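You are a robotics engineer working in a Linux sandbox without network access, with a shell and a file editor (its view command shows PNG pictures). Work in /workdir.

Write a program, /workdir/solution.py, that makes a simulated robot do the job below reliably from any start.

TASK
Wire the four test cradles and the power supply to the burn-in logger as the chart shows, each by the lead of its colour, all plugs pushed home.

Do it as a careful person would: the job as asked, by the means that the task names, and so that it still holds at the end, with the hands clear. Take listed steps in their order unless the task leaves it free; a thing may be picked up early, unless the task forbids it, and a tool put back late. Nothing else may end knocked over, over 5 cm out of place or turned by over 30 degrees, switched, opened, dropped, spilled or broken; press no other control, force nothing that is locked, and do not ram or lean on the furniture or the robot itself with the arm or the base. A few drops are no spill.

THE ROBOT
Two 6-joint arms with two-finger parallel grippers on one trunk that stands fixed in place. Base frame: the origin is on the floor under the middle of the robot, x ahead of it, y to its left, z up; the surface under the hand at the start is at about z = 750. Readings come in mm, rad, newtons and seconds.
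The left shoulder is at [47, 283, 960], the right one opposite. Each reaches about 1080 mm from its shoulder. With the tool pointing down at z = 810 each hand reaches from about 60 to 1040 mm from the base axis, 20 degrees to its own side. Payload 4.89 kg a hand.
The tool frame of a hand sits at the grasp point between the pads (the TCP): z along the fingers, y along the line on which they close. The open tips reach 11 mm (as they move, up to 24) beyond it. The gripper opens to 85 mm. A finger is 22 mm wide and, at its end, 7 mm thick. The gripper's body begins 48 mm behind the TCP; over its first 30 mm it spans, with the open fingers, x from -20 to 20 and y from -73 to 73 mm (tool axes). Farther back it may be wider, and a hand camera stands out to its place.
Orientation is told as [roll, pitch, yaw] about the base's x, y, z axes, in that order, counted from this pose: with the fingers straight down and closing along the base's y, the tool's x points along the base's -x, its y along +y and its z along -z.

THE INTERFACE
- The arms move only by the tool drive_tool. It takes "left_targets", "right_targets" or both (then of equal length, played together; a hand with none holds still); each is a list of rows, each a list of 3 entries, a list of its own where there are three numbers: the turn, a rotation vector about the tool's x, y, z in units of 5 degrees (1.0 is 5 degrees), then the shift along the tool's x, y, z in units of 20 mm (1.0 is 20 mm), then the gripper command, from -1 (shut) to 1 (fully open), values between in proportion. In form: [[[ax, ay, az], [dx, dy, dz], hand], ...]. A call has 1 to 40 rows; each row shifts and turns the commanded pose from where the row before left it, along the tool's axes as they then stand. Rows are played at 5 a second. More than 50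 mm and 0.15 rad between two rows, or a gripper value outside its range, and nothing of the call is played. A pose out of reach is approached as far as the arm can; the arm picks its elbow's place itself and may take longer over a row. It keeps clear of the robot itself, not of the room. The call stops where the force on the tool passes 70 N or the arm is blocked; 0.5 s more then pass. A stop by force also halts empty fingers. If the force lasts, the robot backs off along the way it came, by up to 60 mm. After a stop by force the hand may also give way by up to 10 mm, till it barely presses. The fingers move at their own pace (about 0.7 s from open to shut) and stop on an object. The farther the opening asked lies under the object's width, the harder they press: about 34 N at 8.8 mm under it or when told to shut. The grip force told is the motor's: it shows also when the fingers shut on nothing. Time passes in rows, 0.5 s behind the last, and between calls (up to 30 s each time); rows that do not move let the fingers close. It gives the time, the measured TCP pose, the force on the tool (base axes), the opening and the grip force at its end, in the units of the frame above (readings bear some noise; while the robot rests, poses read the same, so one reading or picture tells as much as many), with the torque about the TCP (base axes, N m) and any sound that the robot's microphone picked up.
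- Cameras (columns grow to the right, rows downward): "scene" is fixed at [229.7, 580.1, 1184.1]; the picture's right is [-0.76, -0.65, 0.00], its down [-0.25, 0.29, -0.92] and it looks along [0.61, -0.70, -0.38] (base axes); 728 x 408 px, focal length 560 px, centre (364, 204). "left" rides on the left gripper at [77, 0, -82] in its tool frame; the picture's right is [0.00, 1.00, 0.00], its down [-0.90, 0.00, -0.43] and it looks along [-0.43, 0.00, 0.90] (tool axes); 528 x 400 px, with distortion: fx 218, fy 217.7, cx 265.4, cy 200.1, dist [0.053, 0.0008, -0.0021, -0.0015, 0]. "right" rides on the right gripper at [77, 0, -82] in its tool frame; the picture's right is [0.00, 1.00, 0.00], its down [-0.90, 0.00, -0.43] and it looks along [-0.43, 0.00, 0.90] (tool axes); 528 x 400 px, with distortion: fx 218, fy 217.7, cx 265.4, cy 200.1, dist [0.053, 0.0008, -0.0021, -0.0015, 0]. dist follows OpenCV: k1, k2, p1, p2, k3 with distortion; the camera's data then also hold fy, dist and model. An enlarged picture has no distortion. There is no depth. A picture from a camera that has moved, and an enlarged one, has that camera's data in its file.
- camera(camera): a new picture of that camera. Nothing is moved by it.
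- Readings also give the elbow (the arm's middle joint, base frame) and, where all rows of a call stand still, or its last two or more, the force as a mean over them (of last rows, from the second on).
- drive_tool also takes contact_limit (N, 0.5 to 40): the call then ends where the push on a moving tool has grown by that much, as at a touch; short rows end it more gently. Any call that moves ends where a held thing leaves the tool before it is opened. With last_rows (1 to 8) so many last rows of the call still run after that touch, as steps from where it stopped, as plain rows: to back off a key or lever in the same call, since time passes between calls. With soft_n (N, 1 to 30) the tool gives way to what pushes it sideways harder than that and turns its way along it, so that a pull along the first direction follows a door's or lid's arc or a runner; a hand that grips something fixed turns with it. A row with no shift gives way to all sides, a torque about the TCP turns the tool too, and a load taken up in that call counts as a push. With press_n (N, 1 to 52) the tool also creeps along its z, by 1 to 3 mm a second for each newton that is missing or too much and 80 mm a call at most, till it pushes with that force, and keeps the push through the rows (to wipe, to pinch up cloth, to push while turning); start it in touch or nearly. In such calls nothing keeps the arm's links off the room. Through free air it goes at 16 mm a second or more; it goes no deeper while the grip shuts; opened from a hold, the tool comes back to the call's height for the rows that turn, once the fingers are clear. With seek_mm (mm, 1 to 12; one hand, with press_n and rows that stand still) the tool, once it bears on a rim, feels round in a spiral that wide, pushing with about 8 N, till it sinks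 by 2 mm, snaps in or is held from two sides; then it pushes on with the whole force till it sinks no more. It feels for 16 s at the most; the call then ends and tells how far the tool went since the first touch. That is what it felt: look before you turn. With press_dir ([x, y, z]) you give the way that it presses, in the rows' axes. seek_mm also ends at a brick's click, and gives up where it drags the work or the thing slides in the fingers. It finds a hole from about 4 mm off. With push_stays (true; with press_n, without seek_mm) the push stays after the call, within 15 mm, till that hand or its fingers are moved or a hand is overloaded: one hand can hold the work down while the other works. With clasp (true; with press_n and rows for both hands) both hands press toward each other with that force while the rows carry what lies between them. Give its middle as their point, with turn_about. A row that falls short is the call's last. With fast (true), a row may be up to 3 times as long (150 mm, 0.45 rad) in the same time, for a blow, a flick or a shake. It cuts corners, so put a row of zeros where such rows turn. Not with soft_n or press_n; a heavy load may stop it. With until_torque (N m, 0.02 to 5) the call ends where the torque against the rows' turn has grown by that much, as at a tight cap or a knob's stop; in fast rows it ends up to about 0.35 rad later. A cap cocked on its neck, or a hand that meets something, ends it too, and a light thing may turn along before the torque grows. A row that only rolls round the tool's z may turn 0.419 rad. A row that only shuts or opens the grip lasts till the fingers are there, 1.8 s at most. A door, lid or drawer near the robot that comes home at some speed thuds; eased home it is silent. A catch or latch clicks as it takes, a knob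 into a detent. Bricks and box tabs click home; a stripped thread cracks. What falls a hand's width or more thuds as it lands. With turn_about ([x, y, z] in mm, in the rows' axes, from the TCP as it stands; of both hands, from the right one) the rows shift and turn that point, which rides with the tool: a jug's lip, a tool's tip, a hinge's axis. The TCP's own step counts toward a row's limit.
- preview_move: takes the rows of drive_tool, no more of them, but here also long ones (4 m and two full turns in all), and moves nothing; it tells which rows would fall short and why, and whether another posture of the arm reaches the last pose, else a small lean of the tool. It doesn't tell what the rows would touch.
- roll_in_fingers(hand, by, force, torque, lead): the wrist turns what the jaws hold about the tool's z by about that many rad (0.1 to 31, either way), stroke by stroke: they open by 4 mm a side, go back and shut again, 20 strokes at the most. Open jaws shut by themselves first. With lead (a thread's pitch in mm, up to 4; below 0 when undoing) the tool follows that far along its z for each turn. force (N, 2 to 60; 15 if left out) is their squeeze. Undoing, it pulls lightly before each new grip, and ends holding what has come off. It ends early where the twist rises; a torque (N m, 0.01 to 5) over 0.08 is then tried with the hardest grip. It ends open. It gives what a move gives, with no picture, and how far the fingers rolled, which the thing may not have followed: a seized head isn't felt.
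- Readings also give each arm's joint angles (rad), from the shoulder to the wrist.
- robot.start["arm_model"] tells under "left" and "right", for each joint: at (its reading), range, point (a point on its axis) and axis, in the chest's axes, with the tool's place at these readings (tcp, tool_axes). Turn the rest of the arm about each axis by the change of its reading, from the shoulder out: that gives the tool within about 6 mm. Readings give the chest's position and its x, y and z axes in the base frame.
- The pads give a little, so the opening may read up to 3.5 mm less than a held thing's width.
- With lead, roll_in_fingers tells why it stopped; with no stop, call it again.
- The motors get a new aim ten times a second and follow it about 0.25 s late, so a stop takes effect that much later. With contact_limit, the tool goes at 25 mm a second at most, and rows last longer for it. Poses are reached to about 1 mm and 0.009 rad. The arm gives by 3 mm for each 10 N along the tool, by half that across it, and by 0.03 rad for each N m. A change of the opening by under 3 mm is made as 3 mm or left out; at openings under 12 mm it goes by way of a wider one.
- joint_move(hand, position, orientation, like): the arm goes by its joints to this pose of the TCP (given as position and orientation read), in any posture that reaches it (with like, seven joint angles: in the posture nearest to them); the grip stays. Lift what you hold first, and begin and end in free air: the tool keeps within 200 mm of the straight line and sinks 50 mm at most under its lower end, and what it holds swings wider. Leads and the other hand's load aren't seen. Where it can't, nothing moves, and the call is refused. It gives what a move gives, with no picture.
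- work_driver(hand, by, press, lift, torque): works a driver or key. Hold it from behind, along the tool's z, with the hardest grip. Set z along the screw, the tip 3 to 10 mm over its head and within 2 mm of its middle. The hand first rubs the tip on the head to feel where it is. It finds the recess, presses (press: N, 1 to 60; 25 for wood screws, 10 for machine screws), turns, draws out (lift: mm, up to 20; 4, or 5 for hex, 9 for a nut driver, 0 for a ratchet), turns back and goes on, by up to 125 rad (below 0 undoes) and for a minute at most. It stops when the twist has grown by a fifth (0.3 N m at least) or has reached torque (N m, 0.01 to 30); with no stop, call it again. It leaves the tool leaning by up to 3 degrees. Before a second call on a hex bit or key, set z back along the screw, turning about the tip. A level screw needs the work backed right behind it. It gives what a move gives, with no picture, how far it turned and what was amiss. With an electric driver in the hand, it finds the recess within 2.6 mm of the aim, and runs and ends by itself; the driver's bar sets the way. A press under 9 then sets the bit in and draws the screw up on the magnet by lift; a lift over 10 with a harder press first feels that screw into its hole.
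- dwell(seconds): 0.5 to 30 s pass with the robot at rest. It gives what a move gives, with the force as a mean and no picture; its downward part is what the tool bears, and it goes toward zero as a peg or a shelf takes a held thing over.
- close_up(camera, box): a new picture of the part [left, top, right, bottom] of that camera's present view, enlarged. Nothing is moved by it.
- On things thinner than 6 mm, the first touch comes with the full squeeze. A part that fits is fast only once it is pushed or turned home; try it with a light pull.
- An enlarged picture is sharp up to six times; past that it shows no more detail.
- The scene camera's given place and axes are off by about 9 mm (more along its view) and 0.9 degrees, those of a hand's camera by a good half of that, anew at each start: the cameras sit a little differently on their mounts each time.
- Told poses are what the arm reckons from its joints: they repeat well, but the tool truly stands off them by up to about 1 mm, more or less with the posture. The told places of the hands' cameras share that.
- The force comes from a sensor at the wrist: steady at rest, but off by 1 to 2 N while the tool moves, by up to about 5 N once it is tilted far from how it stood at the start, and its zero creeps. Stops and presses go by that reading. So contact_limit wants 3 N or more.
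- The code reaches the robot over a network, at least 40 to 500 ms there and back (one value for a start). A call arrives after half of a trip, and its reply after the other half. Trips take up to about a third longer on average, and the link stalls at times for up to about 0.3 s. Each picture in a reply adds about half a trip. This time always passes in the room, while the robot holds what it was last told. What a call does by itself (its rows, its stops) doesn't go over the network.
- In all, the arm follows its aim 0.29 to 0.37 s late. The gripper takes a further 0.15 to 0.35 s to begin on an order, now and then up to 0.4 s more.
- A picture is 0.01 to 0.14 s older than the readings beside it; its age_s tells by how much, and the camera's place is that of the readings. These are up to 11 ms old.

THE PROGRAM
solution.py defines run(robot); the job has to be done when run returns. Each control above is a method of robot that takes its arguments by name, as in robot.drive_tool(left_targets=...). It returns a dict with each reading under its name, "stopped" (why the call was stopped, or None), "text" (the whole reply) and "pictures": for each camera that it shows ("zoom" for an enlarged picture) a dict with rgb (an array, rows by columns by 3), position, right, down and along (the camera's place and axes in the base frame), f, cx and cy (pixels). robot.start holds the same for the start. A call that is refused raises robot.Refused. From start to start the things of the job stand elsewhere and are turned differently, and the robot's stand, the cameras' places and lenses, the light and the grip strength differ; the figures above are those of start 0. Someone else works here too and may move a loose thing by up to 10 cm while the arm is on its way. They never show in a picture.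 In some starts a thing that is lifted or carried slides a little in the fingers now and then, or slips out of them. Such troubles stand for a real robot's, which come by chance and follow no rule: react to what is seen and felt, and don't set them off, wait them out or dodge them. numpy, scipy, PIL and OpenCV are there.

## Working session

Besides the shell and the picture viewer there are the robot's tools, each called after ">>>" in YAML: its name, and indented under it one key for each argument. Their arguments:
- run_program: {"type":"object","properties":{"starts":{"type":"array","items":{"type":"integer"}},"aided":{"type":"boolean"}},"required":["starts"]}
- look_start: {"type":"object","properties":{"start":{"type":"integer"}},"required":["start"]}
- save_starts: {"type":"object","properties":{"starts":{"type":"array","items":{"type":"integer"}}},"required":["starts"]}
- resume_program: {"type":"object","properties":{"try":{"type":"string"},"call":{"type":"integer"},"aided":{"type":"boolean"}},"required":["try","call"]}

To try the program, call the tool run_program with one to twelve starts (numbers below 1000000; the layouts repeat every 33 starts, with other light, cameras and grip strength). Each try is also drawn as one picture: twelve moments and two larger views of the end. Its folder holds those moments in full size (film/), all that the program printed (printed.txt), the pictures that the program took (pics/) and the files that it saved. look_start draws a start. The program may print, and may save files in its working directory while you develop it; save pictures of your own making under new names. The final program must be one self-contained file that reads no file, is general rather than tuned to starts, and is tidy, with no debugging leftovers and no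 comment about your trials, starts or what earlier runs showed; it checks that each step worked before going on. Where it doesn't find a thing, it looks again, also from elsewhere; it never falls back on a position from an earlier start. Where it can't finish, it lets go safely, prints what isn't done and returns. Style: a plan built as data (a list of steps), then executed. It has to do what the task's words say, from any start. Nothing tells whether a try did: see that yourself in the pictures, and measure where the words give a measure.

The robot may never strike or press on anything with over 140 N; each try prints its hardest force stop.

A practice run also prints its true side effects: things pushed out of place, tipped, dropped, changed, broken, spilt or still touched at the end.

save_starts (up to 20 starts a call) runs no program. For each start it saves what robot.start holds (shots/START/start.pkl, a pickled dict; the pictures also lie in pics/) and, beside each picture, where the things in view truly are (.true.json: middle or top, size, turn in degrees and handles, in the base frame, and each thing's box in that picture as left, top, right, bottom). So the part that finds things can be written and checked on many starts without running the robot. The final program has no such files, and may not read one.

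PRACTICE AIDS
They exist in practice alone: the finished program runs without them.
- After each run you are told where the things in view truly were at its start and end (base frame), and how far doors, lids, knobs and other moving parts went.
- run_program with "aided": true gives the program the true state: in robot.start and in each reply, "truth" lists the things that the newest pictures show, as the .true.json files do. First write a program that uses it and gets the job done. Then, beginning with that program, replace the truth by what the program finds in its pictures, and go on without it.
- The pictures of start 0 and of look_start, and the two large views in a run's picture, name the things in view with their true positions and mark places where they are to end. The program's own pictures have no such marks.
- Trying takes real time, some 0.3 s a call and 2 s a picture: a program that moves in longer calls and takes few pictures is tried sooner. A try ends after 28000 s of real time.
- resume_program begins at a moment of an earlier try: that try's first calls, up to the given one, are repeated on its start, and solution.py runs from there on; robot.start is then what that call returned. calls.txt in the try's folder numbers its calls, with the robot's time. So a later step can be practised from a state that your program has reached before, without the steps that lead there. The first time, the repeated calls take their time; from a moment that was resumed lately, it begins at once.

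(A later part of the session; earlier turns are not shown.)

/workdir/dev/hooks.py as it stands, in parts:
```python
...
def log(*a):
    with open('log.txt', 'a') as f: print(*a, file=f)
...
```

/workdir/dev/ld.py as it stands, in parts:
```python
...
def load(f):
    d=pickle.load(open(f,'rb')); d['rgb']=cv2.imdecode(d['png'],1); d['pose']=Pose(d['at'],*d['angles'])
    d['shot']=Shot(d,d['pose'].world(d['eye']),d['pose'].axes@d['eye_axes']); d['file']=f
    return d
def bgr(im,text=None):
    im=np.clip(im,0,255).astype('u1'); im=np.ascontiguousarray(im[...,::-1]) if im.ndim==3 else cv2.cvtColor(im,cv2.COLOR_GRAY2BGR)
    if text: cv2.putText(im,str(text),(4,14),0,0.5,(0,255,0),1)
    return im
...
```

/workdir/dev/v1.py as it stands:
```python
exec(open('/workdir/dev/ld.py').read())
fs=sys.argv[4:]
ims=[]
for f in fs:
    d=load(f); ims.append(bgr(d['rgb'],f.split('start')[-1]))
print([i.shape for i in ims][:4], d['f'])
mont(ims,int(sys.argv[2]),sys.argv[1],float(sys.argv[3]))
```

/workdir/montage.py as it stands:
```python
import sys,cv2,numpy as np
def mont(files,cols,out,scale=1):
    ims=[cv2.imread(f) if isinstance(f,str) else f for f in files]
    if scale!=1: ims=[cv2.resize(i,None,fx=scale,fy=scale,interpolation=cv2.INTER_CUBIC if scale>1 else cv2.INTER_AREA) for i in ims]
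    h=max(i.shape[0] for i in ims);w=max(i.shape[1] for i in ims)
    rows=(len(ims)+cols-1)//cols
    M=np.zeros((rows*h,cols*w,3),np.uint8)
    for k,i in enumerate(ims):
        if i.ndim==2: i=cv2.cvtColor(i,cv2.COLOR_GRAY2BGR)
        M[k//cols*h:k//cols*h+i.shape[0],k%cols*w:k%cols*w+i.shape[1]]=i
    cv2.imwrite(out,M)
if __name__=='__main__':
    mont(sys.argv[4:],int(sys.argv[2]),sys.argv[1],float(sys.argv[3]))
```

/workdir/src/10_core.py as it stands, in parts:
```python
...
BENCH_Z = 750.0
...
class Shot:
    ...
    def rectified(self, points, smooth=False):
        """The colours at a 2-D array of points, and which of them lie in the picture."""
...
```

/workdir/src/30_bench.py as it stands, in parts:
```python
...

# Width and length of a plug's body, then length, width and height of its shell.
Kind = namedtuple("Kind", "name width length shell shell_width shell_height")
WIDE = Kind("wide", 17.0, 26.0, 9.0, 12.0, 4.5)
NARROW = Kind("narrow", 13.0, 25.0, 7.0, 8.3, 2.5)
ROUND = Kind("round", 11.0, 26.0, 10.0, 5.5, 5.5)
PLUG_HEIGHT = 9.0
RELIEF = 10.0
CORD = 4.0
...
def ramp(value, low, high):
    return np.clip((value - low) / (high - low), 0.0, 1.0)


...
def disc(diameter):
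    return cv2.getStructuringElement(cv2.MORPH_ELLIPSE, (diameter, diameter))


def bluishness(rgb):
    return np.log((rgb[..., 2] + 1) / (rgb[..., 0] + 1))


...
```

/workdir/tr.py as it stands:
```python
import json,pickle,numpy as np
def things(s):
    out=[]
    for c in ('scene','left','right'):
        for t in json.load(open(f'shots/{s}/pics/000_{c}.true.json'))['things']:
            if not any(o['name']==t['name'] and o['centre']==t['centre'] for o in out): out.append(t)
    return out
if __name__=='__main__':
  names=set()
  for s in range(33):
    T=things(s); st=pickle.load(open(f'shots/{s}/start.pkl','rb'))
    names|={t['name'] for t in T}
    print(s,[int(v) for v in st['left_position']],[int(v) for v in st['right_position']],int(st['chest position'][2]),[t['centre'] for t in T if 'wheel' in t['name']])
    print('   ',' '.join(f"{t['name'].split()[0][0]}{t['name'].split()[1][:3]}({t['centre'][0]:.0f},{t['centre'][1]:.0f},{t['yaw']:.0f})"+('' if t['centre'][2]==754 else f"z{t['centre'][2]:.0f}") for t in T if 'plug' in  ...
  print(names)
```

View /workdir/v/a.png

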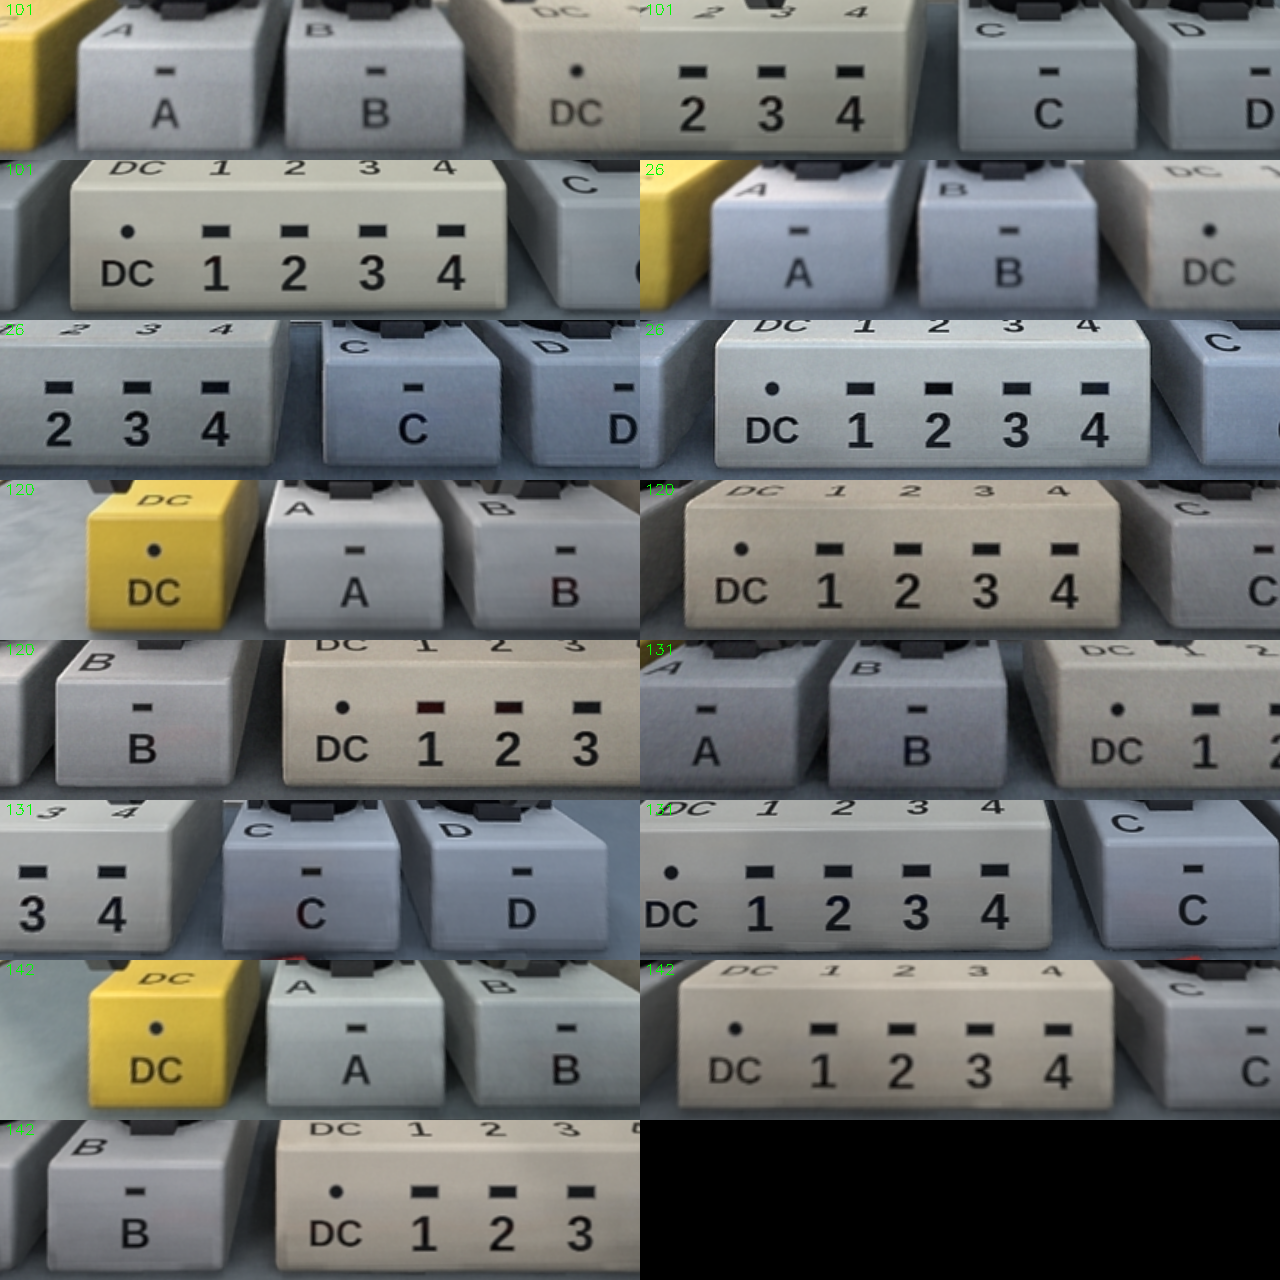

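```bash
cd /workdir && python - <<'E'
s=open('/workdir/src/30_bench.py').read()
s=s.replace('''# Width and length of a plug's body, then length, width and height of its shell.
Kind = namedtuple("Kind", "name width length shell shell_width shell_height")
WIDE = Kind("wide", 17.0, 26.0, 9.0, 12.0, 4.5)
NARROW = Kind("narrow", 13.0, 25.0, 7.0, 8.3, 2.5)
ROUND = Kind("round", 11.0, 26.0, 10.0, 5.5, 5.5)
''','''# Width and length of a plug's body, then length, width and height of its shell.
Kind = namedtuple("Kind", "name width length shell shell_width shell_height")
WIDE = Kind("wide", 17.0, 26.0, 9.0, 12.0, 4.5)
NARROW = Kind("narrow", 13.0, 25.0, 7.0, 8.3, 2.5)
ROUND = Kind("round", 11.0, 26.0, 10.0, 5.5, 5.5)
KINDS = (WIDE, NARROW, ROUND)
''')
open('/workdir/src/30_bench.py','w').write(s)
E
cat > src/40_row.py <<'E'
# ---------------------------------------------------------------------------- sockets and the chart

SOCKET_COUNTS = {WIDE: 4, NARROW: 4, ROUND: 2}
SOCKET_PLAY = 1.4
BOX_HEIGHT = 57.0

# One socket in one shot: where it meets the boxes' front plane, and the label under it.
Sighting = namedtuple("Sighting", "hand eye at kind label")


class Socket:
    """A socket with its label and its place as each arm reckons it."""

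    def __init__(self, kind, label, places):
        self.kind, self.label, self.places = kind, label, places
        self.at = np.mean(list(places.values()), 0)

    def place(self, hand):
        return self.places.get(hand, self.at)


def ink(grey, size):
    """How much darker each pixel is than the ground round it, from 0 to 1."""
    grey = gaussian_filter(grey, 0.7)
    return 1 - grey / np.maximum(cv2.morphologyEx(grey, cv2.MORPH_CLOSE, np.ones((size, size))), 1)


def patches(mask):
    """The connected parts of a mask, each as (its mask, left, top, width, height, area)."""
    count, labels, stats, _ = cv2.connectedComponentsWithStats(mask.astype(np.uint8))
    return [(labels == k, *stats[k]) for k in range(1, count) if stats[k, 4] > 12]


def glyph(darkness):
    """A printed character, cut out and scaled so that its size and weight do not matter."""
    rows, columns = np.nonzero(darkness > 0.5 * darkness.max())
    cut = darkness[rows.min():rows.max() + 1, columns.min():columns.max() + 1]
    cut = gaussian_filter(cv2.resize(cut, (16, 20), interpolation=cv2.INTER_LINEAR), 0.8).ravel()
    return (cut - cut.mean()) / (np.linalg.norm(cut - cut.mean()) + 1e-6)


def supply_front(shot):
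    """The middle of the yellow power supply's lower front edge, or None."""
    cells = np.indices((250, 700)).transpose(1, 2, 0) * 2.0 + [600, -700]
    points = np.dstack([cells, np.full(cells.shape[:2], BENCH_Z)])
    rgb, seen = shot.rectified(points)
    yellow = seen & (bluishness(rgb) < -0.8) & (rgb[..., 1] > 0.65 * rgb[..., 0])
    found = patches(cv2.morphologyEx(yellow.astype(np.uint8), cv2.MORPH_OPEN, np.ones((17, 17))))
    if not found:
        return None
    box = cells[max(found, key=lambda patch: patch[5])[0]]
    front = box[box[:, 0] < box[:, 0].min() + 7]
    return np.array([front[:, 0].min() + 1, front[:, 1].mean()])


def sight_sockets(hand, shot, face):
    """The sockets that a shot shows on the front plane."""
    cell = 1 / 3
    heights, sides = np.meshgrid(np.arange(BENCH_Z + BOX_HEIGHT, BENCH_Z, -cell),
                                 shot.eye[1] + np.arange(160, -160, -cell), indexing="ij")
    points = np.dstack([np.full(sides.shape, face), sides, heights])
    rgb, seen = shot.rectified(points)
    darkness = ink(rgb.max(2), 33) * (cv2.erode(seen.astype(np.uint8), np.ones((1, 31))) > 0)
    sightings = []
    for mask, left, top, width, height, area in patches(darkness > 0.35):
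        size = np.array([width, height]) * cell - SOCKET_PLAY
        kind = min(KINDS, key=lambda kind: abs(size - kind[4:]).sum())
        under = darkness[top + height + 9:top + height + 90, max(left + width // 2 - 30, 0):left + width // 2 + 30]
        if (abs(size - kind[4:]).max() < 1.8 and area > 0.7 * width * height
                and (under > 0.35).sum() * cell ** 2 > 40):
            weight = cv2.dilate(mask.astype(np.uint8), disc(5)) * ramp(darkness / darkness[mask].mean(), 0.3, 0.8)
            at = np.tensordot(weight, points, 2) / weight.sum()
            sightings.append(Sighting(hand, shot.eye, at, kind, glyph(under)))
    return sightings


def triangulate(groups):
    """The places of sockets that lie on one level line across the bench, from their sightings."""
    def misses(values):
        out = []
        for side, group in zip(values[2:], groups):
            for seen in group:
                ray = seen.at - seen.eye
                out.append(np.cross([values[0], side, values[1]] - seen.eye, ray / np.linalg.norm(ray)))
        return np.ravel(out)

    first = groups[0][0].at
    values = least_squares(misses, [first[0], first[2], *(group[0].at[1] for group in groups)],
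                           loss="soft_l1", f_scale=0.5).x
    return [np.array([values[0], side, values[1]]) for side in values[2:]]


def gather_sockets(sightings):
    """Sockets from left to right, each from the sightings that agree on it."""
    level = np.median([seen.at[2] for seen in sightings])
    groups = []
    for seen in sorted(sightings, key=lambda seen: -seen.at[1]):
        if abs(seen.at[2] - level) < 8:
            if not groups or groups[-1][-1].at[1] - seen.at[1] > 15:
                groups.append([])
            groups[-1].append(seen)
    places = [{} for _ in groups]
    for hand in {seen.hand for group in groups for seen in group}:
        own = {k: [seen for seen in group if seen.hand is hand] for k, group in enumerate(groups)}
        own = {k: group for k, group in own.items() if group}
        if any(len(group) > 1 for group in own.values()):
            for k, place in zip(own, triangulate(list(own.values()))):
                places[k][hand] = place
    return [Socket(max(KINDS, key=[seen.kind for seen in group].count),
                   np.mean([seen.label for seen in group], 0), place)
            for group, place in zip(groups, places) if place]


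E
cat > dev/s2.py <<'E'
exec(open('/workdir/dev/ld.py').read())
for run in sorted(glob.glob('runs/011_*')):
    d=load(glob.glob(run+'/p*wide_l.pk')[0]); fr=supply_front(d['shot'])
    S=[]
    for f in sorted(glob.glob(run+'/p*_row_*'))+glob.glob(run+'/p*chart*'):
        d=load(f); S+=sight_sockets(sys.intern(d['hand']),d['shot'],fr[0])
    so=gather_sockets(S)
    print(run[14:],fr,len(S),''.join(s.kind.name[0] for s in so),so[0].at[[0,2]],so[-1].at[[0,2]],np.array([s.at[1] for s in so]).round(1))
E
python dev/s2.py
```

```text
101 [857.   313.05] 16 nnrwwwwnn [853.45 790.28] [852.99 790.47] [ 209.2  104.5    4.5  -39.6  -78.7 -117.6 -156.6 -255.1 -359.8]
103 [859.   314.02] 16 rnnrwwwwnn [852.8  790.53] [857.16 791.96] [ 309.3  209.5  104.8    5.5  -38.5  -77.7 -117.  -156.2 -255.8 -361. ]Traceback (most recent call last):
  File "/workdir/dev/s2.py", line 8, in <module>
    print(run[14:],fr,len(S),''.join(s.kind.name[0] for s in so),so[0].at[[0,2]],so[-1].at[[0,2]],np.array([s.at[1] for s in so]).round(1))
                                                                 ~~^^^
IndexError: list index out of range
```

```bash
cd /workdir && cat > dev/s3.py <<'E'
exec(open('/workdir/dev/ld.py').read())
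for run in sorted(glob.glob('runs/011_*')):
    d=load(glob.glob(run+'/p*wide_l.pk')[0]); fr=supply_front(d['shot'])
    T=pickle.load(open(run+'/truth.pickle','rb'))
    face=905 if max(t['centre'][0] for t in T.values())>845 else 855
    S=[]
    for f in sorted(glob.glob(run+'/p*_row_*'))+glob.glob(run+'/p*chart*'):
        d=load(f); S+=sight_sockets(sys.intern(d['hand']),d['shot'],face)
    so=gather_sockets(S)
    print(run[14:],fr,len(S),''.join(s.kind.name[0] for s in so),so[0].at[[0,2]],so[-1].at[[0,2]],np.array([s.at[1] for s in so]).round(1))
E
python dev/s3.py; python dev/v1.py v/a.png 4 0.6 runs/011_start1{05,10,15,20}/p*wide_l*.pk
```

```text
101 [857.   313.05] 16 nnrwwwwnn [853.43 790.29] [852.98 790.47] [ 209.2  104.5    4.5  -39.6  -78.7 -117.6 -156.6 -255.1 -359.8]
103 [859.   314.02] 17 rnnrwwwwnn [853.01 790.35] [857.16 791.96] [ 309.4  209.5  104.9    5.5  -38.5  -77.7 -117.  -156.2 -255.7 -361. ]
105 [911. 257.] 18 rnnrwwwwnn [853.35 790.46] [853.89 791.34] [ 259.4  159.9   54.9  -45.3  -89.4 -128.4 -167.3 -206.  -304.8 -409.5]
110 [977. 270.] 19 rnnrwwwwnn [902.09 791.01] [904.4  791.93] [ 258.5  159.1   55.1  -45.2  -89.5 -128.5 -167.6 -206.4 -305.6 -410.5]
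113 [859.   261.27] 19 rnnrwwwwnn [853.05 791.33] [854.46 792.22] [ 259.2  159.6   54.8  -45.5  -89.8 -128.8 -167.8 -206.6 -305.6 -410.2]
115 [971.   266.96] 19 rnnrwwwwnn [903.93 790.34] [904.26 791.55] [ 258.8  158.9   54.4  -45.2  -89.4 -128.4 -167.4 -206.3 -305.2 -410.1]
120 [967.   207.95] 20 rnnrwwwwnn [903.34 790.8 ] [902.94 791.91] [ 209.4  109.5    4.1  -96.2 -140.  -178.8 -217.4 -256.2 -354.8 -458.8]
125 [859.   313.77] 18 rnnrwwwwnn [854.   789.88] [852.69 792.78] [ 308.7  208.8  104.     3.5  -40.3  -78.9 -117.7 -156.5 -255.4 -359.9]
131 [861.   356.54] 20 rnnrwwwwnn [853.99 791.05] [852.92 790.64] [ 359.5  259.7  154.7   54.3   10.4  -26.3  -67.9 -106.9 -205.5 -310.1]
142 [909.   195.71] 21 rnnrwwwwnn [903.76 791.69] [904.51 790.33] [ 209.   109.3    4.8  -95.4 -139.5 -178.9 -217.4 -256.4 -355.5 -460.4]
155 [859.   367.54] 20 rnnrwwwwnn [852.86 792.08] [854.05 792.5 ] [ 357.2  258.   153.6   53.8   10.   -28.8  -67.6 -106.5 -205.3 -310.1]
26 [859. 300.] 17 nnrwwwwnn [855.04 789.52] [853.97 791.7 ] [ 209.4  104.2    4.   -39.7  -78.9 -117.9 -156.8 -255.5 -360.3]
[(399, 528, 3), (399, 528, 3), (399, 528, 3), (399, 528, 3)] 226.3
```

View /workdir/v/a.png

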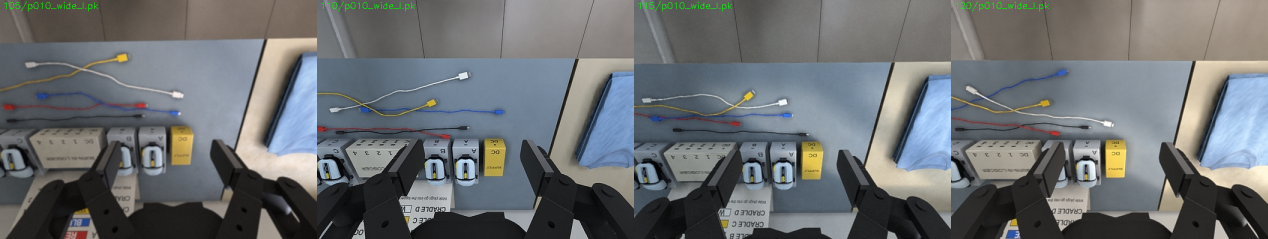

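```bash
cd /workdir && python - <<'E'
s=open('/workdir/src/40_row.py').read()
s=s.replace('''    found = patches(cv2.morphologyEx(yellow.astype(np.uint8), cv2.MORPH_OPEN, np.ones((17, 17))))
''','''    yellow = cv2.morphologyEx(yellow.astype(np.uint8), cv2.MORPH_OPEN, np.ones((1, 3)))
    yellow = cv2.morphologyEx(yellow, cv2.MORPH_CLOSE, np.ones((1, 21)))
    found = patches(cv2.morphologyEx(yellow, cv2.MORPH_OPEN, np.ones((21, 21))))
''')
s+='''def chart_lines(shot):
    """The chart's lines: the colour of each one's swatch and the characters that end its two texts."""
    rgb = shot.rgb[::-1, ::-1]
    darkness = ink(rgb.min(2), 41)
    marks = [patch[1:5] for patch in patches(darkness > 0.22)]
    boxes = np.array([mark for mark in marks if mark[3] > 8 and 3.3 < mark[2] / mark[3] < 8]).reshape(-1, 4)
    columns = [boxes[(abs(boxes[:, 0] - left) < 0.12 * width) & (abs(boxes[:, 2] - width) < 0.18 * width)]
               for left, _, width, _ in boxes]
    lines = []
    for left, top, width, height in max(columns, key=len, default=[]):
        band = darkness[top - 1:top + height + 1]
        letters = sorted((patch for patch in patches(band > 0.35)
                          if patch[4] > 0.45 * height and patch[2] > 0 and patch[2] + patch[4] < len(band)),
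                         key=lambda patch: patch[1])
        before = [patch for patch in letters if patch[1] + patch[3] < left]
        after, edge = [], left + width
        for patch in letters:
            if left + width < patch[1] < edge + 1.2 * height:
                after.append(patch)
                edge = patch[1] + patch[3]
        if before and after:
            swatch = np.median(rgb[top + 2:top + height - 2, left + 3:left + width - 3], (0, 1))
            paper = np.median(rgb[top - 4:top - 1, left:left + width], (0, 1))
            lines.append((np.log((swatch + 8) / (paper + 8)),
                          *(glyph(band * cv2.dilate(patch[0].astype(np.uint8), disc(3)))
                            for patch in (before[-1], after[-1]))))
    return lines


def read_chart(shot, sockets):
    """The two sockets that each colour of lead is to join, or None if the chart cannot be read."""
    lines = chart_lines(shot)
    if len(lines) != len(COLOURS):
        return None
    swatches, sources, inputs = (np.array(column) for column in zip(*lines))
    wanted = np.array([*TINTS.values(), (0.0, 0.0, 0.0), (-1.2, -1.2, -1.2)]) - [[0.45]] * np.array([[1], [1], [1], [0], [0]])
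    colours = [COLOURS[k] for k in linear_sum_assignment(np.linalg.norm(swatches[:, None] - wanted, axis=2))[1]]
    wiring = {colour: [] for colour in colours}
    for kind, characters in ((NARROW, sources), (WIDE, inputs)):
        choice = [socket for socket in sockets if socket.kind is kind]
        match = characters @ np.array([socket.label for socket in choice]).T
        for line, k in zip(*linear_sum_assignment(-match)):
            if match[line, k] < 0.45:
                return None
            wiring[colours[line]].append(choice[k])
    if sorted(map(len, wiring.values())) != [0, 2, 2, 2, 2]:
        return None
    supply = [socket for socket in sockets if socket.kind is ROUND]
    return {colour: ends or supply for colour, ends in wiring.items()}


'''
open('/workdir/src/40_row.py','w').write(s)
E
cat > dev/s2.py <<'E'
exec(open('/workdir/dev/ld.py').read())
for run in sorted(glob.glob('runs/011_*')):
    d=load(glob.glob(run+'/p*wide_l.pk')[0]); fr=supply_front(d['shot'])
    S=[]
    for f in sorted(glob.glob(run+'/p*_row_*'))+glob.glob(run+'/p*chart*'):
        d=load(f); S+=sight_sockets(sys.intern(d['hand']),d['shot'],fr[0]-3)
    so=gather_sockets(S); L=chart_lines(d['shot'])
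    w=read_chart(d['shot'],so)
    print(run[14:],fr,len(S),''.join(s.kind.name[0] for s in so),len(L),w and {c:[so.index(s)-len(so)+10 for s in e] for c,e in w.items()})
    if len(L)==5 and run.endswith(('101','26')):
        print(np.array([l[0] for l in L]))
        for k,kind in ((1,NARROW),(2,WIDE)): print(np.array([l[k] for l in L])@np.array([s.label for s in so if s.kind is kind]).T)
E
python dev/s2.py
```

```text
101 [857.   313.05] 16 nnrwwwwnn 4 None
103 [857.   313.05] 17 rnnrwwwwnn 0 None
105 [859.   261.77] 18 rnnrwwwwnn 5 {'black': [0, 3], 'red': [1, 5], 'blue': [2, 4], 'yellow': [8, 7], 'white': [9, 6]}
110 [947.  267.6] 2  1 None
113 [857.   260.56] 19 rnnrwwwwnn 5 {'black': [0, 3], 'red': [1, 5], 'blue': [2, 4], 'yellow': [8, 7], 'white': [9, 6]}
115 [909.   260.02] 19 rnnrwwwwnn 5 {'black': [0, 3], 'red': [1, 5], 'blue': [2, 4], 'yellow': [8, 7], 'white': [9, 6]}
120 [905.   209.51] 20 rnnrwwwwnn 5 {'black': [0, 3], 'red': [1, 5], 'blue': [2, 4], 'yellow': [8, 7], 'white': [9, 6]}
125 [857.   312.79] 18 rnnrwwwwnn 5 {'black': [0, 3], 'red': [1, 5], 'blue': [2, 4], 'yellow': [8, 7], 'white': [9, 6]}
131 [859.   367.54] 19 rnnrwwwwnn 5 {'black': [0, 3], 'red': [1, 5], 'blue': [2, 4], 'yellow': [8, 7], 'white': [9, 6]}
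142 [909.   208.74] 21 rnnrwwwwnn 3 None
155 [857.   367.33] 20 rnnrwwwwnn 4 None
26 [857.   312.79] 17 nnrwwwwnn 5 {'black': [3], 'red': [1, 5], 'blue': [2, 4], 'yellow': [8, 7], 'white': [9, 6]}
[[-1.24 -1.19 -1.12]
 [-0.11 -1.04 -1.03]
 [-1.09 -0.65 -0.04]
 [ 0.01 -0.13 -1.12]
 [ 0.02  0.05  0.05]]
[[-0.3  -0.33 -0.27 -0.46]
 [ 0.81 -0.35 -0.44 -0.35]
 [-0.21  0.86  0.51  0.62]
 [-0.04  0.26  0.82  0.3 ]
 [-0.15  0.54  0.61  0.87]]
[[ 0.02  0.08  0.04  0.05]
 [ 0.52  0.73  0.45  0.03]
 [ 0.76  0.11  0.03 -0.1 ]
 [ 0.24 -0.24 -0.05  0.64]
 [ 0.28  0.32  0.71  0.26]]
```

```bash
cd /workdir && cat > dev/s4.py <<'E'
exec(open('/workdir/dev/ld.py').read())
ims=[]
for st in (101,103,110,142):
    d=load(glob.glob('runs/011_start%d/p*chart*'%st)[0]); rgb=d['shot'].rgb[::-1,::-1]
    ims+=[bgr(rgb[:230,60:470],st),bgr((ink(rgb.min(2),41)>0.22)[:230,60:470]*255.)]
d=load(glob.glob('runs/011_start110/p*wide_l*')[0])
cells = np.indices((250, 700)).transpose(1, 2, 0) * 2.0 + [600, -700]
rgb,seen=d['shot'].rectified(np.dstack([cells, np.full(cells.shape[:2], BENCH_Z)]))
ims+=[bgr(rgb[:230,290:]),bgr((bluishness(rgb)<-0.8)[:230,290:]*255.)]
mont(ims,2,'v/a.png',1.3)
E
python dev/s4.py
```

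```text
(no output)
```

View /workdir/v/a.png

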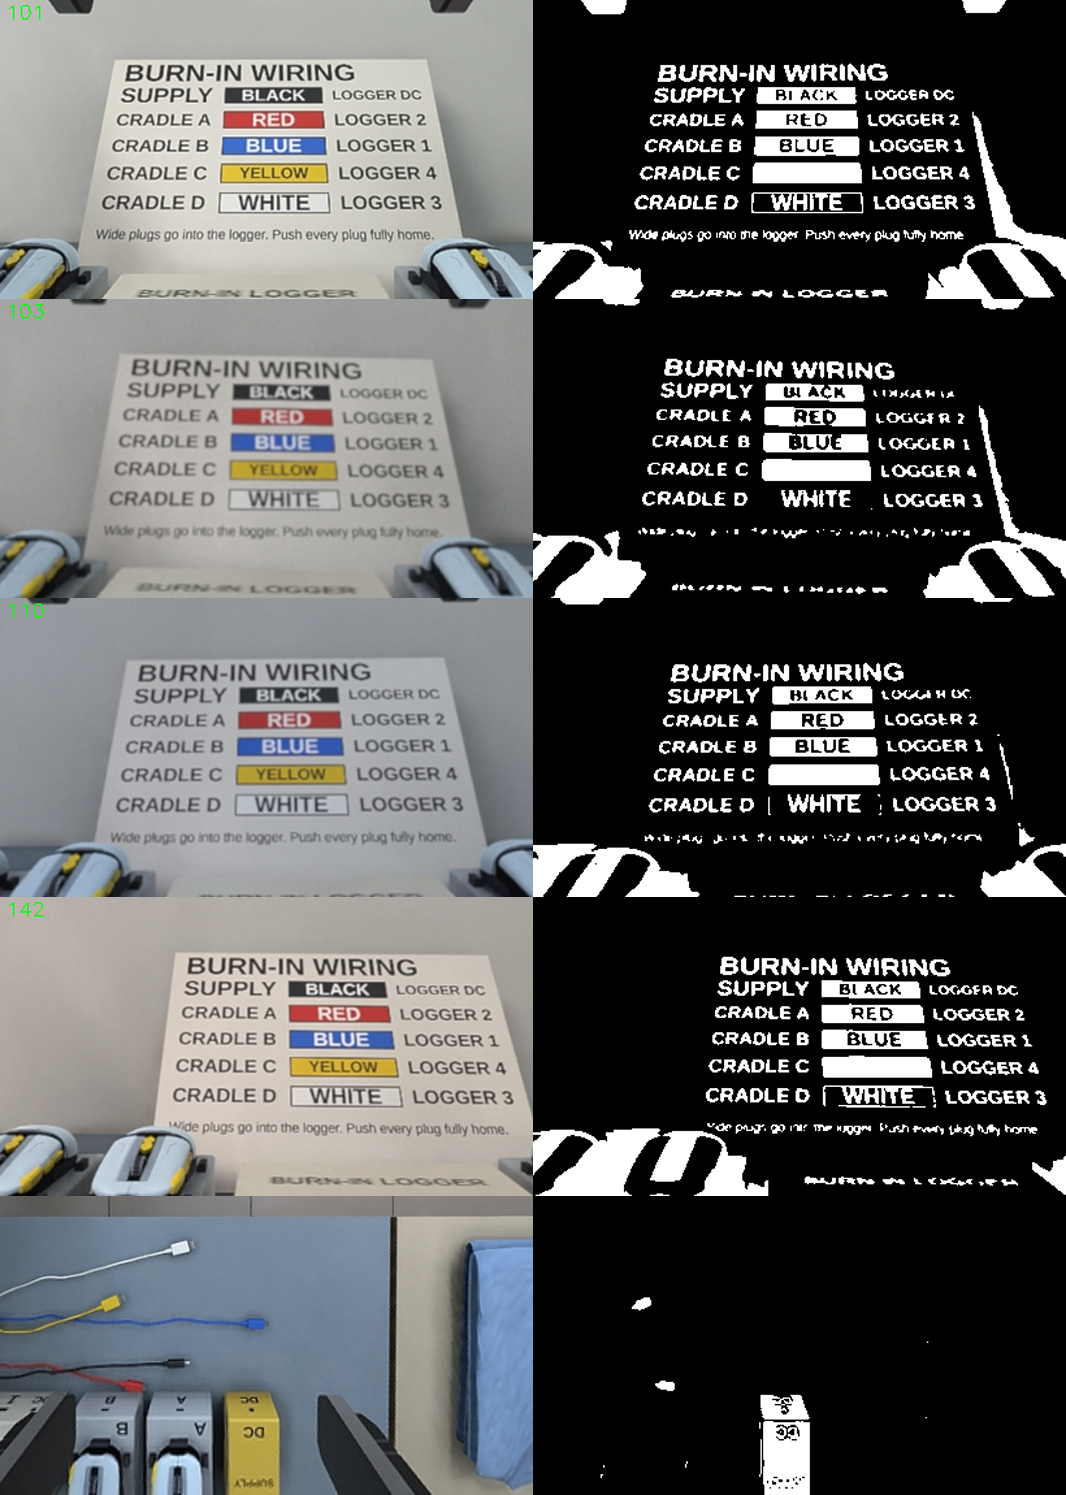

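```bash
cd /workdir && sed -i 's/cv2.MORPH_CLOSE, np.ones((1, 21)))/cv2.MORPH_CLOSE, np.ones((5, 21)))/; s/front\[:, 0\].min() + 1, front/front[:, 0].min() - 2, front/; s/patches(darkness > 0.22)/patches(darkness > 0.15)/' src/40_row.py && python dev/s2.py | grep -E "^[0-9]" | cut -c1-60; python - <<'E'
from tr import things
for s in range(33):
    T=things(s); w=[t['centre'] for t in T if 'wheel' in t['name']]
    P=[t for t in T if 'plug' in t['name']]
    face=w[0][0]-65 if w else (905 if min(t['centre'][0] for t in P)>672 else 855)
    print(s,int(face),' '.join('%s%s(%d,%d,%d)'%(t['name'][0],t['name'].split()[1][:3],face-t['centre'][0],t['centre'][1],t['yaw']+90) for t in P if face-t['centre'][0]<34),end=' | ')
E
```

```text
101 [854.   313.05] 17 nnrwwwwnn 4 None
103 [854.   313.05] 17 rnnrwwwwnn 0 None
105 [856.   260.77] 18 rnnrwwwwnn 5 {'black': [0, 3], 'red':
110 [904.   262.76] 19 rnnrwwwwnn 1 None
113 [854.   260.56] 19 rnnrwwwwnn 5 {'black': [0, 3], 'red':
115 [906.   260.02] 19 rnnrwwwwnn 5 {'black': [0, 3], 'red':
120 [902.   209.51] 22 rnnrwwwwnn 5 {'black': [0, 3], 'red':
125 [854.   312.79] 18 rnnrwwwwnn 5 {'black': [0, 3], 'red':
131 [856.   367.54] 20 rnnrwwwwnn 5 {'black': [0, 3], 'red':
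142 [906.   208.74] 21 rnnrwwwwnn 3 None
155 [854.   367.33] 20 rnnrwwwwnn 4 None
26 [854.   312.79] 17 nnrwwwwnn 5 {'black': [3], 'red': [1, 
0 855  | 1 856 rbla(25,227,86) | 2 855  | 3 855 wyel(33,58,82) | 4 855  | 5 856  | 6 855  | 7 856 rbla(28,184,90) rbla(24,-260,-90) | 8 905 rbla(27,258,89) | 9 856 nyel(31,-326,-74) | 10 905 rbla(23,65,90) rbla(21,-379,-89) | 11 905 rbla(27,-292,-88) nred(11,85,80) | 12 855  | 13 856  | 14 855  | 15 905 rbla(26,132,90) rbla(28,-311,270) | 16 906 rbla(33,229,87) | 17 855 nred(27,39,86) | 18 855  | 19 855 rbla(27,295,89) rbla(32,-149,269) | 20 855 rbla(21,-197,-82) | 21 905 nred(31,-7,79) | 22 856  | 23 855  | 24 855 rbla(31,-97,-77) | 25 855  | 26 855 rbla(28,-193,-73) | 27 856 wyel(33,189,88) | 28 855 rbla(30,-253,267) | 29 855 rbla(25,-123,-88) | 30 855  | 31 855  | 32 855 wred(23,-191,-77) nblu(27,169,85) | 
```

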